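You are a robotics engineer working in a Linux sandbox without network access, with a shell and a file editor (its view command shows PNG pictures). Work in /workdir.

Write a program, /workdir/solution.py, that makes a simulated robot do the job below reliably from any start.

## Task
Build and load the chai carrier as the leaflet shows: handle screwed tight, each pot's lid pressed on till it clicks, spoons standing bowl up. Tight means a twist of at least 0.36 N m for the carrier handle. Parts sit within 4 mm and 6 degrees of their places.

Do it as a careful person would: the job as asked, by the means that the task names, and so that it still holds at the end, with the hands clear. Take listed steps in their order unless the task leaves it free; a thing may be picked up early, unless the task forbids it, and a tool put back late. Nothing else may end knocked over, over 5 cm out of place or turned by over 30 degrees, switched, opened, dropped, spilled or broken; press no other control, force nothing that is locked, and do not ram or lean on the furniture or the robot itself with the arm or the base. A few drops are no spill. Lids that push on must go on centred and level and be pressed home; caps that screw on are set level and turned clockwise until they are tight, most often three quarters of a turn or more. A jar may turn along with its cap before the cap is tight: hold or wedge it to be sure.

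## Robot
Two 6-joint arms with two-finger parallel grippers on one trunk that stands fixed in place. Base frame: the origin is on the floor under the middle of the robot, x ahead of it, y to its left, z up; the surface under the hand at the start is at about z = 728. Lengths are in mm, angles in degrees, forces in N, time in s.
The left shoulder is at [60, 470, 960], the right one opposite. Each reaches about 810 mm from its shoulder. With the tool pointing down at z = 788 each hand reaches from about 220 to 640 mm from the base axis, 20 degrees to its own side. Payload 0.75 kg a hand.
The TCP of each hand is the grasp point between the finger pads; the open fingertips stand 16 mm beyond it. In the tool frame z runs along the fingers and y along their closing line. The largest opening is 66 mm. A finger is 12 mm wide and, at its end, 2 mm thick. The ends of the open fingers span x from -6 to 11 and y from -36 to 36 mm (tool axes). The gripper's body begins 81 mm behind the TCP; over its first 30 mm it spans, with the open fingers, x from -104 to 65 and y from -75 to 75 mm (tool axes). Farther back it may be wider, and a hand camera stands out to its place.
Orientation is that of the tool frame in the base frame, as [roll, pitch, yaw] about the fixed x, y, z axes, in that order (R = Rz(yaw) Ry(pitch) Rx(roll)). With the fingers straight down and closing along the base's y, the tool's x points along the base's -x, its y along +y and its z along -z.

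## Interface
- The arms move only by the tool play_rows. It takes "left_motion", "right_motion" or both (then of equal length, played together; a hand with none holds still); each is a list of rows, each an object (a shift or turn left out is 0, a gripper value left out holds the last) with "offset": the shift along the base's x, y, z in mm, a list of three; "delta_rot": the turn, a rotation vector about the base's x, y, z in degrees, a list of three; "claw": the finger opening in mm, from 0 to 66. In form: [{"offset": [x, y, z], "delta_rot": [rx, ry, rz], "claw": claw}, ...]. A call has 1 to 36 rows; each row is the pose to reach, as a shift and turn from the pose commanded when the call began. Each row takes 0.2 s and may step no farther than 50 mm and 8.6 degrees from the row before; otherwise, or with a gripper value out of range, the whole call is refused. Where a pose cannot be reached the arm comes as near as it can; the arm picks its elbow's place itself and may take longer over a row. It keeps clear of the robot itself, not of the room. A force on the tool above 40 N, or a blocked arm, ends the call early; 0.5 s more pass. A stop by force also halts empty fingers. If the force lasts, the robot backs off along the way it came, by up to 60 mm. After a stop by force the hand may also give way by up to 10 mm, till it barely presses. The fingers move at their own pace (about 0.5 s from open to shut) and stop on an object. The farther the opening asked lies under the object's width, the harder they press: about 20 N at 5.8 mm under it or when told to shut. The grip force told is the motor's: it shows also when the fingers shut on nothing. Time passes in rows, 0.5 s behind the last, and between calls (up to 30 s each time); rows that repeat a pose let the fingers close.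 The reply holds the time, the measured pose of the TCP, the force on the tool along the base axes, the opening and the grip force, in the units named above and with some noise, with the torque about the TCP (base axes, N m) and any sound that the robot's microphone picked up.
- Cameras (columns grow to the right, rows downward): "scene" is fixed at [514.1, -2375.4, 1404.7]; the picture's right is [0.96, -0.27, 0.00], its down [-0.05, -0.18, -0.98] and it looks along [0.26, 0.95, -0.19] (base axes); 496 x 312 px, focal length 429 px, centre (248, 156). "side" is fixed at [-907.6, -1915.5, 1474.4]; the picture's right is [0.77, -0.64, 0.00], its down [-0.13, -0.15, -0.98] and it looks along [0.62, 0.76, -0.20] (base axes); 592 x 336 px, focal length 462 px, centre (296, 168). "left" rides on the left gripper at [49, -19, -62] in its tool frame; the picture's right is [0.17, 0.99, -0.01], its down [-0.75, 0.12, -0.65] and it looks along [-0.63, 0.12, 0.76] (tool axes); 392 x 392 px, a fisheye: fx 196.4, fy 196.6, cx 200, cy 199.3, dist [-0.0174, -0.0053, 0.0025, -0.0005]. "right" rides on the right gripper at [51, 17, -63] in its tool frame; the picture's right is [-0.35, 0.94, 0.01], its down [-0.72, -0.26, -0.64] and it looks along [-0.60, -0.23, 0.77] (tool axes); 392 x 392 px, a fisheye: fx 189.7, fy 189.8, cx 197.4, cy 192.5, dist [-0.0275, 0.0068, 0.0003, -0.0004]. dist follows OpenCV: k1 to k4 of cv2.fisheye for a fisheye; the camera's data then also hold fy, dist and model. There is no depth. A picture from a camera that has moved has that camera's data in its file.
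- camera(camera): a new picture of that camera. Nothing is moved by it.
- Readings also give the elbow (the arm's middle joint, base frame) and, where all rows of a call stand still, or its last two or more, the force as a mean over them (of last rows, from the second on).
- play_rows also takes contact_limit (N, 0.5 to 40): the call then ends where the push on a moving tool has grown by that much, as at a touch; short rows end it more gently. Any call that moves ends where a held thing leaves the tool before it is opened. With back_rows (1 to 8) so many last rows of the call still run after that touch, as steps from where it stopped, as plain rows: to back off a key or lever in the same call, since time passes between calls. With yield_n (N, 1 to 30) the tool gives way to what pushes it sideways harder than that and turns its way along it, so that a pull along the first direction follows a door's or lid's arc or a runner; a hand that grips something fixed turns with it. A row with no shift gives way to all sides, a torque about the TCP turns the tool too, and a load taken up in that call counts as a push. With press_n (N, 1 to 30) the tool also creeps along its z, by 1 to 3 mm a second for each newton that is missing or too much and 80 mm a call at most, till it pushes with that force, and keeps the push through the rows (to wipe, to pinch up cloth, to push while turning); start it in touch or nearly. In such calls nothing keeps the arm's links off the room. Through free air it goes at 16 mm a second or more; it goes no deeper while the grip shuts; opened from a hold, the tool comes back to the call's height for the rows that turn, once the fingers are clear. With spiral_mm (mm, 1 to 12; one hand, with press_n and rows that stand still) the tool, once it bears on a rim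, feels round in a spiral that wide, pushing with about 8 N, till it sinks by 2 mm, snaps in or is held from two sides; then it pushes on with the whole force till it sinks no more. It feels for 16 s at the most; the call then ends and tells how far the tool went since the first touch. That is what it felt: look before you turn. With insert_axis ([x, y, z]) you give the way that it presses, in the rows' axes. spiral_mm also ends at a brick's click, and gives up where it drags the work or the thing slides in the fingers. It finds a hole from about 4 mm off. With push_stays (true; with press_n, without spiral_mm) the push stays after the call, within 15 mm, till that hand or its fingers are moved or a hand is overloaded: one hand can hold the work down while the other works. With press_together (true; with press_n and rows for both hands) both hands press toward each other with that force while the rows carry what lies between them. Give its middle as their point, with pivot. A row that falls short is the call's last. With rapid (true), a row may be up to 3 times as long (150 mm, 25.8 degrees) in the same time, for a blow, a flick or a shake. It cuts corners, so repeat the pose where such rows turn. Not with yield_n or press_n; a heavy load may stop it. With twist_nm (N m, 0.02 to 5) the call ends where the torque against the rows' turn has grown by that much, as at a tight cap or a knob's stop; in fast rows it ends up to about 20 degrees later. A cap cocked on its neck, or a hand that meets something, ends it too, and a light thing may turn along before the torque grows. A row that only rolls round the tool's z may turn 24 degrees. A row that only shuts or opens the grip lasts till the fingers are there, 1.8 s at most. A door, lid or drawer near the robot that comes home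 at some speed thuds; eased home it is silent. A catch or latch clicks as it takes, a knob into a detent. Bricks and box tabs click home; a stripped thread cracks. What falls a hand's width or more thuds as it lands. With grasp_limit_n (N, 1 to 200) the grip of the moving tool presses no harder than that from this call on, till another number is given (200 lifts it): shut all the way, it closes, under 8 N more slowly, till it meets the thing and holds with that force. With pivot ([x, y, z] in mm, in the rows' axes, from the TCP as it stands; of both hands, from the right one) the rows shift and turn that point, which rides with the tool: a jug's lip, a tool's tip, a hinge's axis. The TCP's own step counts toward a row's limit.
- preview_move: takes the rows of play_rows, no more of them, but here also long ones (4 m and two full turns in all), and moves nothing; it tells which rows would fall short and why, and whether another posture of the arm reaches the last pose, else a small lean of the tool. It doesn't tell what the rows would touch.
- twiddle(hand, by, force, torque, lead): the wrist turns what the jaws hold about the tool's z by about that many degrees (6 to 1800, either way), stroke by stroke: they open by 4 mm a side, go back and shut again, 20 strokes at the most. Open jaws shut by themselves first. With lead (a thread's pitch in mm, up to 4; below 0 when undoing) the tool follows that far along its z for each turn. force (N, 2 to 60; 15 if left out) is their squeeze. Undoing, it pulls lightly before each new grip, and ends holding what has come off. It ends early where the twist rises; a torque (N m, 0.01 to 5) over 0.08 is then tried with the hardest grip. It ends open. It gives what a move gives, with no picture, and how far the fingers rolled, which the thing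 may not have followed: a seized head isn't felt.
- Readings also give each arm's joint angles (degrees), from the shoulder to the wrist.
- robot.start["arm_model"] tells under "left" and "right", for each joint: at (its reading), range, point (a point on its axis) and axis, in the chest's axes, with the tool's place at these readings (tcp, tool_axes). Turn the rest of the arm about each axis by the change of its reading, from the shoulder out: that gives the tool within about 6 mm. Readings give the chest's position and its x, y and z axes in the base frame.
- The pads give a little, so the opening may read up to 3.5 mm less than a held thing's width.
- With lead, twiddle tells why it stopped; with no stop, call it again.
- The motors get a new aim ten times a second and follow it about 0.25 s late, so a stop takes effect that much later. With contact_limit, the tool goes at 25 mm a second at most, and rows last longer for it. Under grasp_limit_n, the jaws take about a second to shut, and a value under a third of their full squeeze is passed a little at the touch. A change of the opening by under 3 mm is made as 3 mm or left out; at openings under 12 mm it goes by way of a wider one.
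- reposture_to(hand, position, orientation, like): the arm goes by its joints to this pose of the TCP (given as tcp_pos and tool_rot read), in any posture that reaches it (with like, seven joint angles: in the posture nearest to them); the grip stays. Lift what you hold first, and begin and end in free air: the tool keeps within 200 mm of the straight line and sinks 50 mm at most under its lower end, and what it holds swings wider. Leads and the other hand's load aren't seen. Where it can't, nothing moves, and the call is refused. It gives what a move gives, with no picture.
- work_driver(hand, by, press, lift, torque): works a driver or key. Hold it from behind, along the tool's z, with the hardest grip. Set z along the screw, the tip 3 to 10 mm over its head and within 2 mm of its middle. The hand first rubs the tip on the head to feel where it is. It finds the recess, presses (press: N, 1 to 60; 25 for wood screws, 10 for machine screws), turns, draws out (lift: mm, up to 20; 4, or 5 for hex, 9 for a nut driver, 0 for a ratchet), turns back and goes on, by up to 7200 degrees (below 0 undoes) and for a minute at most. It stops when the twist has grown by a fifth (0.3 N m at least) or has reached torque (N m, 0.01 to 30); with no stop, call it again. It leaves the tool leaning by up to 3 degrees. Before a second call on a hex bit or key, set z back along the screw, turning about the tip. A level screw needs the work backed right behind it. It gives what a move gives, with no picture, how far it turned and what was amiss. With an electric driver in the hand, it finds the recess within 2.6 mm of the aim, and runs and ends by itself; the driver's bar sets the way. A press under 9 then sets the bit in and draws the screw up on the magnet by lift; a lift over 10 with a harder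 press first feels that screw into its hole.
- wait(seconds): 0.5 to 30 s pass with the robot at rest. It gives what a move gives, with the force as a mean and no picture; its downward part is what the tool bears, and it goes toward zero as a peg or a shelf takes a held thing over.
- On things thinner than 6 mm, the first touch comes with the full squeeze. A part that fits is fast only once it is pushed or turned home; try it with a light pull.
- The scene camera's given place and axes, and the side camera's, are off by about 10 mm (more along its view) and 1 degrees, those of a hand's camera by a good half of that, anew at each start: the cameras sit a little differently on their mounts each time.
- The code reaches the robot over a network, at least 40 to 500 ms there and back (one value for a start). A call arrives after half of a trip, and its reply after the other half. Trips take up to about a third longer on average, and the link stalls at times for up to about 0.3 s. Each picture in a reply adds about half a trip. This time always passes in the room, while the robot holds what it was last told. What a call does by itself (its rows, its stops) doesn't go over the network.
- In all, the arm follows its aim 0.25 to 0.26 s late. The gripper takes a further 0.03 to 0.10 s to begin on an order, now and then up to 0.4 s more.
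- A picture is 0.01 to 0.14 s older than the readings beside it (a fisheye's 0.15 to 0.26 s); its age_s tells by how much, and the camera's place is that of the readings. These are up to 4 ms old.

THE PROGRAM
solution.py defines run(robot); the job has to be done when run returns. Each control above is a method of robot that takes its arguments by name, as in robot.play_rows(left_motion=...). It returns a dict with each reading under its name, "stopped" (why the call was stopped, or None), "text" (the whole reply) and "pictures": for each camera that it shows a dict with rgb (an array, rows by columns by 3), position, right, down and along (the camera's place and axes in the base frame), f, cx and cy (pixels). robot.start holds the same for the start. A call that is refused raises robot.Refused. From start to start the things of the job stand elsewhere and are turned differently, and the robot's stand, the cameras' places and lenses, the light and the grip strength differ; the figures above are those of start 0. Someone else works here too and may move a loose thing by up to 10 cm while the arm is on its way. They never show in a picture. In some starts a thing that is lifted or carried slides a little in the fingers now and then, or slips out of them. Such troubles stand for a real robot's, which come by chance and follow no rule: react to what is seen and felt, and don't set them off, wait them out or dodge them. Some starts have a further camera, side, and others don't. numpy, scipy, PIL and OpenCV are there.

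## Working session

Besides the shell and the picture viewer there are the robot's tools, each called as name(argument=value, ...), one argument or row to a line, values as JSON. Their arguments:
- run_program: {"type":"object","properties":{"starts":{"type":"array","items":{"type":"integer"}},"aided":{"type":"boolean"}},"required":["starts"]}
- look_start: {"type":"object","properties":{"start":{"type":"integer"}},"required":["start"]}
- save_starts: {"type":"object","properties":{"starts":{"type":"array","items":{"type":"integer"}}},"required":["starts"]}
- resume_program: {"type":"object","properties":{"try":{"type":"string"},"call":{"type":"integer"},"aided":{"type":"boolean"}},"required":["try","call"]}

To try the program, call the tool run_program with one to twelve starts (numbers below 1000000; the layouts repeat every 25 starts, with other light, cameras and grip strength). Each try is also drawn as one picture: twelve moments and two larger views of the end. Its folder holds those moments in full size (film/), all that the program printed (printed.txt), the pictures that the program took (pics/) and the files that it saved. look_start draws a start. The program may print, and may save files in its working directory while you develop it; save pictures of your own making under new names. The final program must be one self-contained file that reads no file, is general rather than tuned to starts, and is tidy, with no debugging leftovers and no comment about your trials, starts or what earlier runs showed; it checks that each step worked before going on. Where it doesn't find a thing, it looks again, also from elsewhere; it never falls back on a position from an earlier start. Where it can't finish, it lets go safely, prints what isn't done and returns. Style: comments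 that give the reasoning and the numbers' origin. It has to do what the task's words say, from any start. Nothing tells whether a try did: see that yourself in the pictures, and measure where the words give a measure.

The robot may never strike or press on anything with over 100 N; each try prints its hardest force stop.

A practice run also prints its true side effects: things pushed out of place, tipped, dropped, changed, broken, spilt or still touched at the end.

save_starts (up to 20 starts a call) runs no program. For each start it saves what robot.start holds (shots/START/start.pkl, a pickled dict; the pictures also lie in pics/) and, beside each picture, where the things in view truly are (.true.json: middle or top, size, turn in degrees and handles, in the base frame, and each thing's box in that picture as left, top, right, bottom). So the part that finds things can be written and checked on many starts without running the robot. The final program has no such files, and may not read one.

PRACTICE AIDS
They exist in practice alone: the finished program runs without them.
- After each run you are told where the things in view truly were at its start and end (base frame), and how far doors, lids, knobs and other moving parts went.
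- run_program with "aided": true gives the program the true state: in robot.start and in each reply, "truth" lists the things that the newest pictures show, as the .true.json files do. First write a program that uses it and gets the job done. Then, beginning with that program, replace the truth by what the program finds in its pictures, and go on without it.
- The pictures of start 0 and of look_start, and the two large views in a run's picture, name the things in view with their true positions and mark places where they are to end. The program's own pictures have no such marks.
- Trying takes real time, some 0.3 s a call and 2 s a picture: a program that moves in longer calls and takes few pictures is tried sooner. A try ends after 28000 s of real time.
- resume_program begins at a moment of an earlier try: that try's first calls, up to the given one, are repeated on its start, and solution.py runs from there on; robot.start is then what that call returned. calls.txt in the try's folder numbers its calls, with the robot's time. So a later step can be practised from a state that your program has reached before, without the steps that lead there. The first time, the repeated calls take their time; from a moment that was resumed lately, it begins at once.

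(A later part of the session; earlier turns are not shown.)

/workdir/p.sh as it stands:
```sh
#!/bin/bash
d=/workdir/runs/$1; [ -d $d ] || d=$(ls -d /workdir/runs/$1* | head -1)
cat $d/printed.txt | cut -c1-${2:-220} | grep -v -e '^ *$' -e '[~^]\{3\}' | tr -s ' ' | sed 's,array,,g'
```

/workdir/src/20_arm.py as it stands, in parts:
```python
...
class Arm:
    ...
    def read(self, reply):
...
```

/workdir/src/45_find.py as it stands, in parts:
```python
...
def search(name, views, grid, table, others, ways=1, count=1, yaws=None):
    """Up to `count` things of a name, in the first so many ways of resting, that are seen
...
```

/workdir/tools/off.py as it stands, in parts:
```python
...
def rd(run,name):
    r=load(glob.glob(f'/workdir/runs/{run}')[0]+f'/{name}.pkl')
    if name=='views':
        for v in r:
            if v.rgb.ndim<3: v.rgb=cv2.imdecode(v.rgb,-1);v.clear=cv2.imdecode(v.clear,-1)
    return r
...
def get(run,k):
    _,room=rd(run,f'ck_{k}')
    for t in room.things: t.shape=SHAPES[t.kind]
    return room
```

```bash
cd /workdir/tools && cat > x.py <<'E'
from off import *
for run,rng in (('068_start234',[(144,182),(308,320)]),('068_start239',[(95,120)])):
  L = rd(run,'log')
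  for c,n,kw,r in L:
    if any(a<c<b for a,b in rng) and n!='camera':
        s='left' if 'left_motion' in kw or kw.get('hand')=='left' else 'right'
        p=[(t['centre'],t['tilt']) for t in r.get('truth',[]) if 'ring plate' in t['name']]
        print(c,n[:4],s,kw.get('grasp_limit_n'), r[s+'_tcp_pos'], r[s+'_gripper_width'], r[s+'_grip_force'], p)
E
python3 x.py; cd ..; grep -h "correction True" runs/0{49,50,51,52,64,67,68}*/printed.txt | wc -l; grep -l "correction True" runs/0{49,50,51,52,64,67,68}*/printed.txt; ./p.sh 068_start239 150 | sed -n '/CHECKPOINT 1 /,/CHECKPOINT 2/p'
```

```text
145 play left 200 [365.0, 409.4, 1012.1] 0.0 22.3 [([360.0, 3.0, 739.0], 0)]
146 play left None [365.0, 409.5, 1012.4] 65.9 0.0 [([360.0, 3.0, 739.0], 0)]
147 play right 200 [539.9, -60.1, 794.1] 0.0 23.1 [([360.0, 3.0, 739.0], 0)]
148 play right None [540.4, -60.5, 794.8] 32.0 0.0 [([360.0, 3.0, 739.0], 0)]
149 play right None [377.1, -393.5, 1006.8] 32.0 0.2 [([360.0, 3.0, 739.0], 0)]
150 play right None [360.5, -410.9, 1010.5] 32.0 0.0 [([360.0, 3.0, 739.0], 0)]
151 play left None [481.4, 37.4, 951.0] 65.9 0.0 [([360.0, 3.0, 739.0], 0)]
153 play left None [364.9, 408.8, 1011.9] 65.9 0.0 [([360.0, 3.0, 739.0], 0)]
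154 play right None [360.2, -411.1, 1010.5] 65.9 0.1 [([360.0, 3.0, 739.0], 0)]
155 play right None [500.1, -265.1, 959.9] 65.9 0.0 [([360.0, 3.0, 739.0], 0)]
156 play right None [507.0, -26.5, 847.0] 65.9 0.0 [([360.0, 3.0, 739.0], 0)]
157 play right None [507.0, -26.5, 847.0] 65.9 0.2 [([360.0, 3.0, 739.0], 0)]
159 play right None [507.2, -27.0, 798.4] 65.9 0.0 [([360.0, 3.0, 739.0], 0)]
161 play right None [507.2, -27.0, 798.4] 65.9 0.0 [([360.0, 3.0, 739.0], 0)]
162 play right None [315.4, -3.2, 791.8] 65.9 0.1 [([360.0, 3.0, 739.0], 0)]
164 play right None [315.3, -3.7, 781.1] 65.9 0.0 [([360.0, 3.0, 739.0], 0)]
165 play right None [317.6, -5.1, 743.7] 65.9 0.1 [([360.0, 3.0, 739.0], 0)]
166 play right None [318.3, -4.3, 743.2] 45.6 28.7 [([361.0, 3.0, 740.0], 0)]
167 play right 20 [319.2, -6.2, 764.7] 45.6 17.3 [([361.0, 1.0, 761.0], 0)]
169 play right 16 [319.2, -6.2, 764.7] 45.6 17.5 [([361.0, 1.0, 761.0], 0)]
171 play right 12 [318.6, -7.7, 764.5] 45.6 11.6 [([361.0, -1.0, 760.0], 1)]
173 play right 8 [318.2, -7.4, 764.7] 45.6 9.3 [([360.0, -1.0, 754.0], 12)]
175 play right 20 [317.6, -8.8, 785.1] 45.6 17.2 [([359.0, -2.0, 774.0], 12)]
177 play right 200 [318.0, -9.0, 785.4] 45.2 28.4 [([360.0, -2.0, 775.0], 12)]
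178 play right None [318.0, -8.9, 785.4] 45.2 28.1 [([360.0, -2.0, 775.0], 12)]
179 play left None [482.9, 35.3, 951.3] 65.9 0.1 [([360.0, -2.0, 774.0], 12)]
181 play left None [364.2, 408.3, 1012.4] 65.9 0.1 [([360.0, -2.0, 774.0], 13)]
309 play right None [318.3, -0.9, 780.5] 65.9 0.1 [([363.0, 6.0, 739.0], 0)]
310 play right None [320.2, -1.4, 744.1] 65.9 0.1 [([363.0, 6.0, 739.0], 0)]
311 play right None [320.5, -0.4, 743.8] 47.2 28.9 [([363.0, 6.0, 739.0], 0)]
312 play right 20 [319.7, -3.4, 763.6] 47.2 18.1 [([362.0, 3.0, 753.0], 10)]
314 play right 20 [318.9, -5.3, 784.0] 47.2 17.5 [([360.0, 1.0, 767.0], 21)]
316 play right 20 [317.6, -6.7, 804.3] 47.2 17.9 [([356.0, -1.0, 780.0], 32)]
318 play right 20 [317.4, -5.7, 828.3] 0.0 22.6 [([354.0, -2.0, 739.0], 0)]
319 play right None [317.5, -5.7, 828.3] 12.1 0.1 [([354.0, -2.0, 739.0], 0)]
96 play left None [477.0, 425.7, 814.0] 66.1 0.0 [([318.0, 402.0, 751.0], 0)]
98 play left None [477.0, 425.7, 814.0] 66.1 0.0 [([318.0, 402.0, 751.0], 0)]
99 play left None [408.9, 485.5, 813.2] 66.1 0.0 [([318.0, 402.0, 751.0], 0)]
100 play left None [377.4, 425.1, 800.4] 66.1 0.1 [([318.0, 402.0, 751.0], 0)]
102 play left None [374.1, 423.3, 789.7] 66.1 0.1 [([318.0, 402.0, 751.0], 0)]
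103 play left None [372.2, 422.6, 789.2] 66.1 0.2 [([318.0, 402.0, 751.0], 0)]
104 play left None [360.4, 418.2, 755.7] 66.1 0.1 [([318.0, 402.0, 751.0], 0)]
105 play left None [360.3, 418.1, 755.7] 47.1 31.7 [([318.0, 402.0, 751.0], 0)]
106 play left 20 [361.3, 417.7, 781.7] 47.1 18.8 [([320.0, 402.0, 768.0], 14)]
108 play left 20 [362.4, 417.5, 806.6] 47.1 18.9 [([323.0, 402.0, 787.0], 24)]
110 play left 20 [362.4, 417.5, 831.9] 47.1 19.0 [([323.0, 402.0, 812.0], 24)]
112 play left 200 [362.3, 418.2, 832.3] 47.1 30.5 [([323.0, 403.0, 812.0], 24)]
113 play left None [362.3, 418.2, 832.3] 47.1 30.4 [([323.0, 403.0, 812.0], 24)]
114 repo left None [362.8, 418.3, 832.2] 47.1 30.8 [([324.0, 403.0, 812.0], 25)]
115 play left None [362.7, 419.8, 821.1] 47.1 30.4 [([320.0, 402.0, 819.0], 1)]
116 play left None [362.7, 419.8, 821.1] 47.1 30.6 [([320.0, 402.0, 819.0], 1)]
117 play left None [366.3, 419.8, 805.3] 47.1 30.4 [([324.0, 402.0, 798.0], 6)]
118 play left None [364.2, 419.7, 791.2] 47.1 30.3 [([321.0, 402.0, 784.0], 5)]
119 play left None [371.1, 420.7, 787.3] 47.1 29.7 [([328.0, 403.0, 780.0], 7)]
87
runs/049_start166/printed.txt
runs/049_start167/printed.txt
runs/049_start171/printed.txt
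runs/049_start172/printed.txt
runs/049_start174/printed.txt
runs/049_start177/printed.txt
runs/049_start188/printed.txt
runs/049_start193/printed.txt
runs/050_start175/printed.txt
runs/050_start176/printed.txt
runs/050_start178/printed.txt
runs/050_start179/printed.txt
runs/050_start180/printed.txt
runs/050_start181/printed.txt
runs/050_start182/printed.txt
runs/050_start183/printed.txt
runs/050_start184/printed.txt
runs/050_start185/printed.txt
runs/050_start186/printed.txt
runs/050_start187/printed.txt
runs/051_start189/printed.txt
runs/051_start190/printed.txt
runs/051_start191/printed.txt
runs/051_start192/printed.txt
runs/051_start194/printed.txt
runs/051_start195/printed.txt
runs/051_start196/printed.txt
runs/051_start197/printed.txt
runs/051_start198/printed.txt
runs/051_start199/printed.txt
runs/051_start207/printed.txt
runs/051_start208/printed.txt
runs/052_start200/printed.txt
runs/052_start201/printed.txt
runs/052_start202/printed.txt
runs/052_start203/printed.txt
runs/052_start204/printed.txt
runs/052_start205/printed.txt
runs/052_start206/printed.txt
runs/052_start209/printed.txt
runs/052_start210/printed.txt
runs/052_start211/printed.txt
runs/052_start223/printed.txt
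runs/052_start248/printed.txt
runs/064_start212/printed.txt
runs/064_start213/printed.txt
runs/064_start215/printed.txt
runs/064_start216/printed.txt
runs/064_start217/printed.txt
runs/064_start218/printed.txt
runs/064_start219/printed.txt
runs/064_start220/printed.txt
runs/064_start221/printed.txt
runs/064_start893/printed.txt
runs/064_start914/printed.txt
runs/067_start214/printed.txt
runs/067_start221/printed.txt
runs/067_start222/printed.txt
runs/067_start223/printed.txt
runs/067_start224/printed.txt
runs/067_start225/printed.txt
runs/067_start226/printed.txt
runs/067_start228/printed.txt
runs/067_start229/printed.txt
runs/067_start230/printed.txt
runs/067_start55/printed.txt
runs/067_start80/printed.txt
runs/068_start229/printed.txt
runs/068_start231/printed.txt
runs/068_start232/printed.txt
runs/068_start233/printed.txt
runs/068_start234/printed.txt
runs/068_start235/printed.txt
runs/068_start236/printed.txt
runs/068_start237/printed.txt
runs/068_start238/printed.txt
runs/068_start239/printed.txt
runs/068_start240/printed.txt
runs/068_start80/printed.txt
[90/34] CHECKPOINT 1 clock 213.8
[97/36] carrier 0.89 489 [-0.4 -0.2 -0.5 -0.5 -0.2 -0.4]
[97/36] correction True [-0.4 -0.2 -0.4 0. 0. -0.4]
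[97/36] PLAN plate left True 3.06 22.0 22.0 [ 0. 44.2 2.2] [511.8 444.6 772.6]
[101/37] seen plate 1.9 [ 0.2 0.2 0.6 0.1 0.1 -0. ]
[104/37] at [-0.6 -0.6 -0.7 0.2 -0.1 0. ]
[105/37] width 47.1 [-0.5 -0.7 -0.6 0.2 -0.1 0. ]
[107/38] hold plate 0.87 232 [ 1.9 0.1 -1. -0.1 -13.5 0.2] 47.1
[109/39] hold plate 0.89 267 [ 1.4 0. -1. 0.1 -10.1 0. ] 47.1
[111/40] hold plate 0.93 267 [-0. 0.1 -0.1 0. -0. 0. ] 47.1
[113/40] watched [0. 0. 0. 0. 0. 0.] [([510.0, 450.0, 762.0], -63.0, 0)]
[113/40] tight route 0.6
Trouble with the ring plate on the base: no free way for the left arm.
[113/40] TROUBLE Trouble at fit_plate>sink_plate>travel
[113/40] CLEARING Trouble('the plate cannot be placed as it is held') set_aside>best_place
While clearing the left hand: the plate cannot be placed as it is held.
[113/40] CLEARING Trouble('the plate cannot be placed as it is held') set_aside>best_place
While clearing the left hand: the plate cannot be placed as it is held.
[120/40] !!MOVED ring plate [328.0, 403.0, 780.0] [329.0, 403.0, 751.0] 0 hands [58, 854]
[124/41] carrier 0.91 325 [ 4.3 8.4 -2.2 -0.4 -0.1 -1. ]
[130/44] looked again []
[139/46] carrier 0.88 497 [-0.8 -0.8 -0.5 -0.6 -0.1 -0.1]
[139/46] correction True [-0.8 -0.8 1.7 0. 0. -0.1]
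[139/46] PLAN plate left True 4.18 9.93 10.0 [ 0. 43.3 3. ] [520.9 444.9 770.5]
[143/47] seen plate 1.96 [0.1 0. 0.4 0.1 0.1 0.1]
[148/47] at [-0.1 -0.9 0.5 0.1 -0. -0. ]
[149/47] width 47.1 [ 0.1 -0.9 0.6 -0. -0. -0. ]
[151/48] hold plate 0.96 180 [ 1.7 0.1 -1.4 -0.2 -13.1 0.1] 47.1
[153/49] hold plate 0.92 226 [ 1.8 0. -1.6 0. -13.7 0. ] 47.1
[155/50] hold plate 0.91 246 [ 0.7 -0. -0.8 0. -5.4 0. ] 47.1
[157/50] watched [0. 0. 0. 0. 0. 0.] [([518.0, 450.0, 762.0], -64.0, 0)]
[157/50] tight route 0.6
Trouble with the ring plate on the base: no free way for the left arm.
[157/50] TROUBLE Trouble at fit_plate>sink_plate>travel
[157/50] CLEARING Trouble('the plate cannot be placed as it is held') set_aside>best_place
While clearing the left hand: the plate cannot be placed as it is held.
[157/50] CLEARING Trouble('the plate cannot be placed as it is held') set_aside>best_place
While clearing the left hand: the plate cannot be placed as it is held.
[165/50] !!MOVED ring plate [339.0, 404.0, 774.0] [339.0, 404.0, 751.0] 0 hands [52, 854]
[169/51] carrier 0.92 325 [ 4.9 7.3 -2.3 -0.5 -0.1 -0.3]
[213/72] looked again []
[222/74] carrier 0.9 493 [-0.9 -0.6 -0.5 -0.5 -0.2 -0.1]
[222/74] correction True [-0.9 -0.6 1.7 0. 0. -0.1]
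[222/74] PLAN plate left True 5.12 19.95 20.0 [ 0. 44.1 2.3] [528.6 444. 770.4]
[226/75] seen plate 1.89 [0.1 0.1 0.5 0.1 0.1 0. ]
[230/75] at [ 0.4 -1.2 -3. 0.4 -0.5 -0. ]
[231/75] width 47.1 [ 0.6 -1.2 -2.9 0.3 -0.5 0.1]
[233/76] hold plate 0.99 185 [-0.1 0.1 0.3 -0.2 0.2 0.2] 47.1
[235/77] hold plate 0.94 208 [ 0.8 -0. -0.2 -0.1 -5.3 -0. ] 47.5
[237/78] hold plate 0.94 234 [ 1.1 0. -0.3 0.1 -7. -0.1] 47.5
[239/79] hold plate 0.93 235 [-0. 0. 0.1 0. 0. 0. ] 47.1
[241/80] hold plate 0.9 281 [ 2.6 0.1 -0.3 0.5 -13.8 0.4] 47.5
[243/81] hold plate 0.93 282 [-0. 0.1 0.1 -0. 0. -0. ] 47.1
[245/81] watched [ 0. 0. 0. 0. 0. -0.] [([526.0, 450.0, 762.0], -64.0, 0)]
[245/81] tight route 0.58
[249/82] hold plate 0.94 283 [ 0. -0.1 -0. 0. -0.2 -0. ] 47.1
[251/83] hold plate 0.95 283 [ 0. 0.1 0. 0. -0. 0. ] 47.1
[256/84] hold plate 0.95 283 [ 0. -0. -0.1 -0. -0.1 0. ] 47.1
[256/84] SINK 18.0 [ 0.6 0.4 11. ] [-0. -0.6 10.7 0.5 0.6 0.4] [(([0.4, 0.9]), 47.0, 1)]
[258/85] hold plate 0.91 283 [ 0. -0. -0. -0. -0. -0.] 47.1
[258/85] SINK 10.0 [-0.8 -0.6 3. ] [-0.2 0.8 2.7 0.5 0.4 0.1] [(([ 0.9, -0.4]), 40.0, 0)]
[262/86] INSPECT plate 1.94 [-1. -0.2 0.7 0.2 0. -0.2] [(([1.3, 0.5]), 39.0, 0)]
[262/86] CHECKPOINT 2 clock 541.9
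```

```bash
cd /workdir/tools && cat > x.py <<'E'
import glob,re,numpy as np
rows=[]
for f in sorted(glob.glob('/workdir/runs/0[456]*/printed.txt')):
    run=f.split('/')[-2]
    if run[:3] not in ('049','050','051','052','064','067','068'): continue
    t=open(f).read()
    for seg in t.split('] correction ')[1:]:
        seg=seg.split('CHECKPOINT')[0]
        m=re.search(r'PLAN plate (\w+) True (\S+) (\S+) (\S+) \[([^\]]*)\]',seg)
        w=re.search(r'width (\S+) \[([^\]]*)\]',seg)
        if not m or not w: continue
        pre=seg.split('watched')[0]
        h=[float(x.split()[4]) for x in re.findall(r'hold plate \S+ \S+ \[([^\]]*)\]',pre)]
        post=[float(x.split()[4]) for x in re.findall(r'hold plate \S+ \S+ \[([^\]]*)\]',seg[len(pre):].split('Trouble')[0])]
        tr=re.search(r'Trouble with[^:]*: (.*)',seg)
        g=[float(x) for x in m[5].split()]
        rows.append((float(m[3]),f"{run[9:]:>4} {seg[0]} {'x50' if abs(g[0])>20 else 'y40'} w{w[1]} dz{w[2].split()[2]:>5} sag {[round(-x) for x in h]} end {float(m[3])-sum(h):.0f} post {-sum(post):.0f} sinks {seg.count('SINK')} {tr[1][:32] if tr else ''}"))
for a,b in sorted(rows): print(round(a),b.replace(', ',','))
E
python3 x.py
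```

```text
0  181 T y40 w44.8 dz  2.5 sag [0,0,0,12,11,12,0] end 35 post -0 sinks 4 
0  187 T y40 w45.6 dz  0.1 sag [2,0,0,9,10,10,7,0] end 38 post 0 sinks 2 
0  206 T y40 w45.1 dz  1.2 sag [0,0,0,13,3] end 17 post -10 sinks 3 the plate cannot be placed as it
0  212 T y40 w45.3 dz -0.1 sag [0,0,0,12,11,11,2] end 36 post -0 sinks 3 
0  231 T y40 w45.2 dz  0.8 sag [0,0,0,12,13,4] end 30 post 1 sinks 2 
0  237 T y40 w45.4 dz  0.7 sag [0,0,0,12,11,11,2] end 36 post -3 sinks 4 
0  240 T y40 w45.1 dz  0.9 sag [0,0,1,12,12,11,0] end 36 post -0 sinks 2 
0  214 T y40 w47.1 dz -1.2 sag [1,10,0,12,11,10,0] end 45 post 0 sinks 2 
0  234 T y40 w45.6 dz  0.9 sag [0,0,0,13,0] end 13 post 0 sinks 0 the plate cannot be placed as it
0  234 T y40 w45.2 dz  1.5 sag [0,0,0,13,0] end 13 post 0 sinks 0 the plate cannot be placed as it
1  234 T y40 w45.6 dz  0.8 sag [0,0,0,12,0] end 12 post 0 sinks 0 the plate cannot be placed as it
2  175 T y40 w45.6 dz   1. sag [0,11,11,10,1] end 35 post -0 sinks 3 
2  184 T y40 w47.4 dz -1.1 sag [0,0,10,0,11,5,0] end 28 post 0 sinks 2 
2  194 T y40 w47.2 dz -0.8 sag [0,6,14,12,5,0] end 39 post 1 sinks 2 
2  200 T y40 w45.4 dz  0.4 sag [0,0,12,11,12,0] end 38 post 0 sinks 2 
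2  209 T y40 w47.3 dz -0.7 sag [0,9,12,12,3] end 38 post 0 sinks 2 
2  225 T y40 w47.2 dz  0.2 sag [12,12,13,5] end 43 post 0 sinks 2 
2  234 T y40 w45.6 dz   1. sag [0,0,0,12,0] end 14 post 0 sinks 0 the plate cannot be placed as it
2  206 T y40 w47.0 dz -1.3 sag [0,1,10,0,12,12,6,0] end 45 post -0 sinks 2 
5  234 T y40 w47.2 dz -0.4 sag [10,10,11] end 36 post 0 sinks 0 the plate has slipped out of the
8  183 T y40 w47.0 dz  0.4 sag [11,12,10,0] end 40 post -3 sinks 3 
8  193 T y40 w45.5 dz  0.4 sag [12,8,0,10] end 39 post -1 sinks 3 
8  208 T y40 w45.1 dz  0.6 sag [0,0,10,12,7,0] end 38 post -5 sinks 4 
8  233 T y40 w45.2 dz  2.3 sag [11,12,8,0] end 38 post -0 sinks 2 
10  239 T y40 w47.1 dz  0.6 sag [13,14,5] end 42 post 0 sinks 0 no free way for the left arm.
10  174 T y40 w47.2 dz -0.6 sag [9,0,14,10,0] end 43 post 0 sinks 2 
10  177 T y40 w47.1 dz -1.8 sag [12,11,9,0] end 42 post 0 sinks 2 
10  178 T y40 w47.0 dz -0.5 sag [12,9,1,11,0] end 43 post 0 sinks 2 
10  199 T y40 w45.5 dz  0.4 sag [12,9,0,0,8,0] end 40 post -0 sinks 2 
10  203 T y40 w47.2 dz -0.3 sag [12,11,10,0] end 42 post 0 sinks 2 
10  204 T y40 w47.0 dz -0.6 sag [11,9,0,12,0] end 43 post 0 sinks 2 
10  218 T y40 w47.0 dz  0.2 sag [10,11,10,0] end 41 post 0 sinks 2 
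10  224 T y40 w47.2 dz -0.2 sag [11,10,0,13,1] end 45 post -0 sinks 2 
10  228 T y40 w45.2 dz  1.5 sag [9,1,0,14,1] end 34 post 1 sinks 2 
10  229 T y40 w47.1 dz -0.1 sag [10,5,0,15,2] end 42 post 0 sinks 2 
10  229 T y40 w47.1 dz -1.3 sag [0,1,9,11,9,0] end 40 post -6 sinks 6 
12  179 T y40 w47.0 dz -0.7 sag [0,11,13,9,0] end 45 post -0 sinks 2 
12  217 T y40 w45.4 dz   1. sag [12,12,3] end 39 post -0 sinks 2 
14  167 T y40 w47.2 dz -1.1 sag [11,10,3] end 38 post 6 sinks 2 
14  189 T y40 w47.2 dz -0.2 sag [12,11,6,0] end 44 post 0 sinks 3 
14  201 T y40 w47.2 dz -0.5 sag [14,12,5] end 45 post -0 sinks 2 
14  214 T y40 w46.9 dz -0.4 sag [] end 14 post 0 sinks 0 the plate has slipped out of the
14  893 T y40 w45.4 dz  1.8 sag [0,0,11,4,0,10,0] end 40 post -0 sinks 2 
16  171 T y40 w47.2 dz -0.7 sag [12,12,6,0] end 46 post 0 sinks 2 
16  176 T y40 w47.1 dz -1.7 sag [12,14,5] end 47 post 0 sinks 2 
16  192 T y40 w46.9 dz -0.5 sag [12,11,4] end 43 post 0 sinks 2 
16  211 T y40 w47.2 dz -1.2 sag [0,11,12,6,0] end 45 post 0 sinks 2 
16  221 T y40 w47.1 dz -0.4 sag [11,10,0] end 37 post 0 sinks 2 
16  221 T y40 w47.1 dz -0.6 sag [12,11,0] end 40 post 4 sinks 2 
16  223 T y40 w45.4 dz  2.5 sag [10,11,0] end 37 post 0 sinks 2 
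16  223 T y40 w47.0 dz  0.5 sag [12,13,3] end 44 post 0 sinks 2 
16  226 T y40 w47.1 dz -0.4 sag [0,12,12,6,0] end 45 post -0 sinks 2 
16  236 T y40 w47.1 dz  0.4 sag [12,11,3] end 43 post 0 sinks 2 
16  248 T y40 w47.1 dz -3.2 sag [11,10,9,0] end 46 post -11 sinks 4 
18  180 T y40 w46.9 dz  0.4 sag [10,2,8,0] end 37 post 0 sinks 2 
18  182 T y40 w47.3 dz  0.1 sag [12,1,0,3,3] end 38 post 0 sinks 2 
18  185 T y40 w45.2 dz  2.6 sag [11,9,0] end 39 post -0 sinks 2 
18  186 T y40 w47.0 dz  0.2 sag [13,11,4] end 46 post -0 sinks 2 
18  188 T y40 w45.3 dz  1.6 sag [7,1,0,14,0] end 40 post 0 sinks 2 
18  195 T y40 w47.0 dz  0.2 sag [12,13,0] end 43 post -0 sinks 2 
18  205 T y40 w47.2 dz -0.9 sag [9,11,6,0] end 43 post 0 sinks 2 
18  207 T y40 w47.1 dz  0.1 sag [13,11,0] end 42 post 4 sinks 2 
18  210 T y40 w47.0 dz -0.5 sag [11,6,0] end 36 post 1 sinks 2 
18  220 T y40 w47.0 dz  0.6 sag [10,2,11,3] end 43 post -0 sinks 2 
18  230 T y40 w47.0 dz -0.3 sag [11,10,6,0] end 45 post -0 sinks 3 
18  232 T y40 w47.0 dz -0.9 sag [13,1,12,0] end 44 post -2 sinks 4 
18  235 T y40 w47.4 dz  0.5 sag [12,12,0] end 42 post 0 sinks 2 
18  238 T y40 w47.1 dz  0.1 sag [12,11,0] end 41 post 0 sinks 2 
20  239 T y40 w47.1 dz -2.9 sag [0,5,7,0,14,0] end 46 post 0 sinks 2 
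20  215 T y40 w47.0 dz  0.9 sag [12,11,0] end 42 post 0 sinks 2 
20  219 T y40 w45.2 dz   3. sag [13,7,0] end 40 post 0 sinks 2 
22  190 T y40 w47.1 dz  0.7 sag [11,6,0] end 39 post 1 sinks 2 
22  239 T y40 w47.1 dz -0.6 sag [14,10,0] end 46 post 0 sinks 0 no free way for the left arm.
22  914 T y40 w47.0 dz  1.8 sag [11,8,0] end 42 post 0 sinks 2 
24  166 T y40 w47.2 dz -3.3 sag [0,1,11,0] end 36 post 0 sinks 2 
24  191 T y40 w47.1 dz -0.6 sag [12,8,0] end 44 post 4 sinks 2 
24  196 T y40 w46.9 dz -0.1 sag [12,3,0] end 40 post -1 sinks 3 
24  216 T y40 w47.1 dz  0.4 sag [11,10,0] end 45 post -0 sinks 2 
24  222 T y40 w47.0 dz -0.3 sag [12,10,0] end 46 post 0 sinks 2 
28  172 T y40 w47.3 dz   0. sag [12,2] end 42 post 0 sinks 2 
28  213 T y40 w47.4 dz -0.1 sag [5,0,13,0] end 46 post 0 sinks 2 
32  197 T y40 w47.2 dz   0. sag [11,3] end 46 post -2 sinks 3 
34   55 T y40 w47.1 dz   1. sag [0] end 34 post 0 sinks 2 
34   80 T y40 w47.1 dz   1. sag [6,0] end 40 post 0 sinks 2 
34   80 T y40 w47.1 dz -0.3 sag [9,0] end 44 post -2 sinks 3 
34  198 T y40 w47.0 dz -0.2 sag [12,1] end 47 post 0 sinks 2 
34  202 T y40 w47.3 dz  -0. sag [2] end 36 post 2 sinks 3 
```

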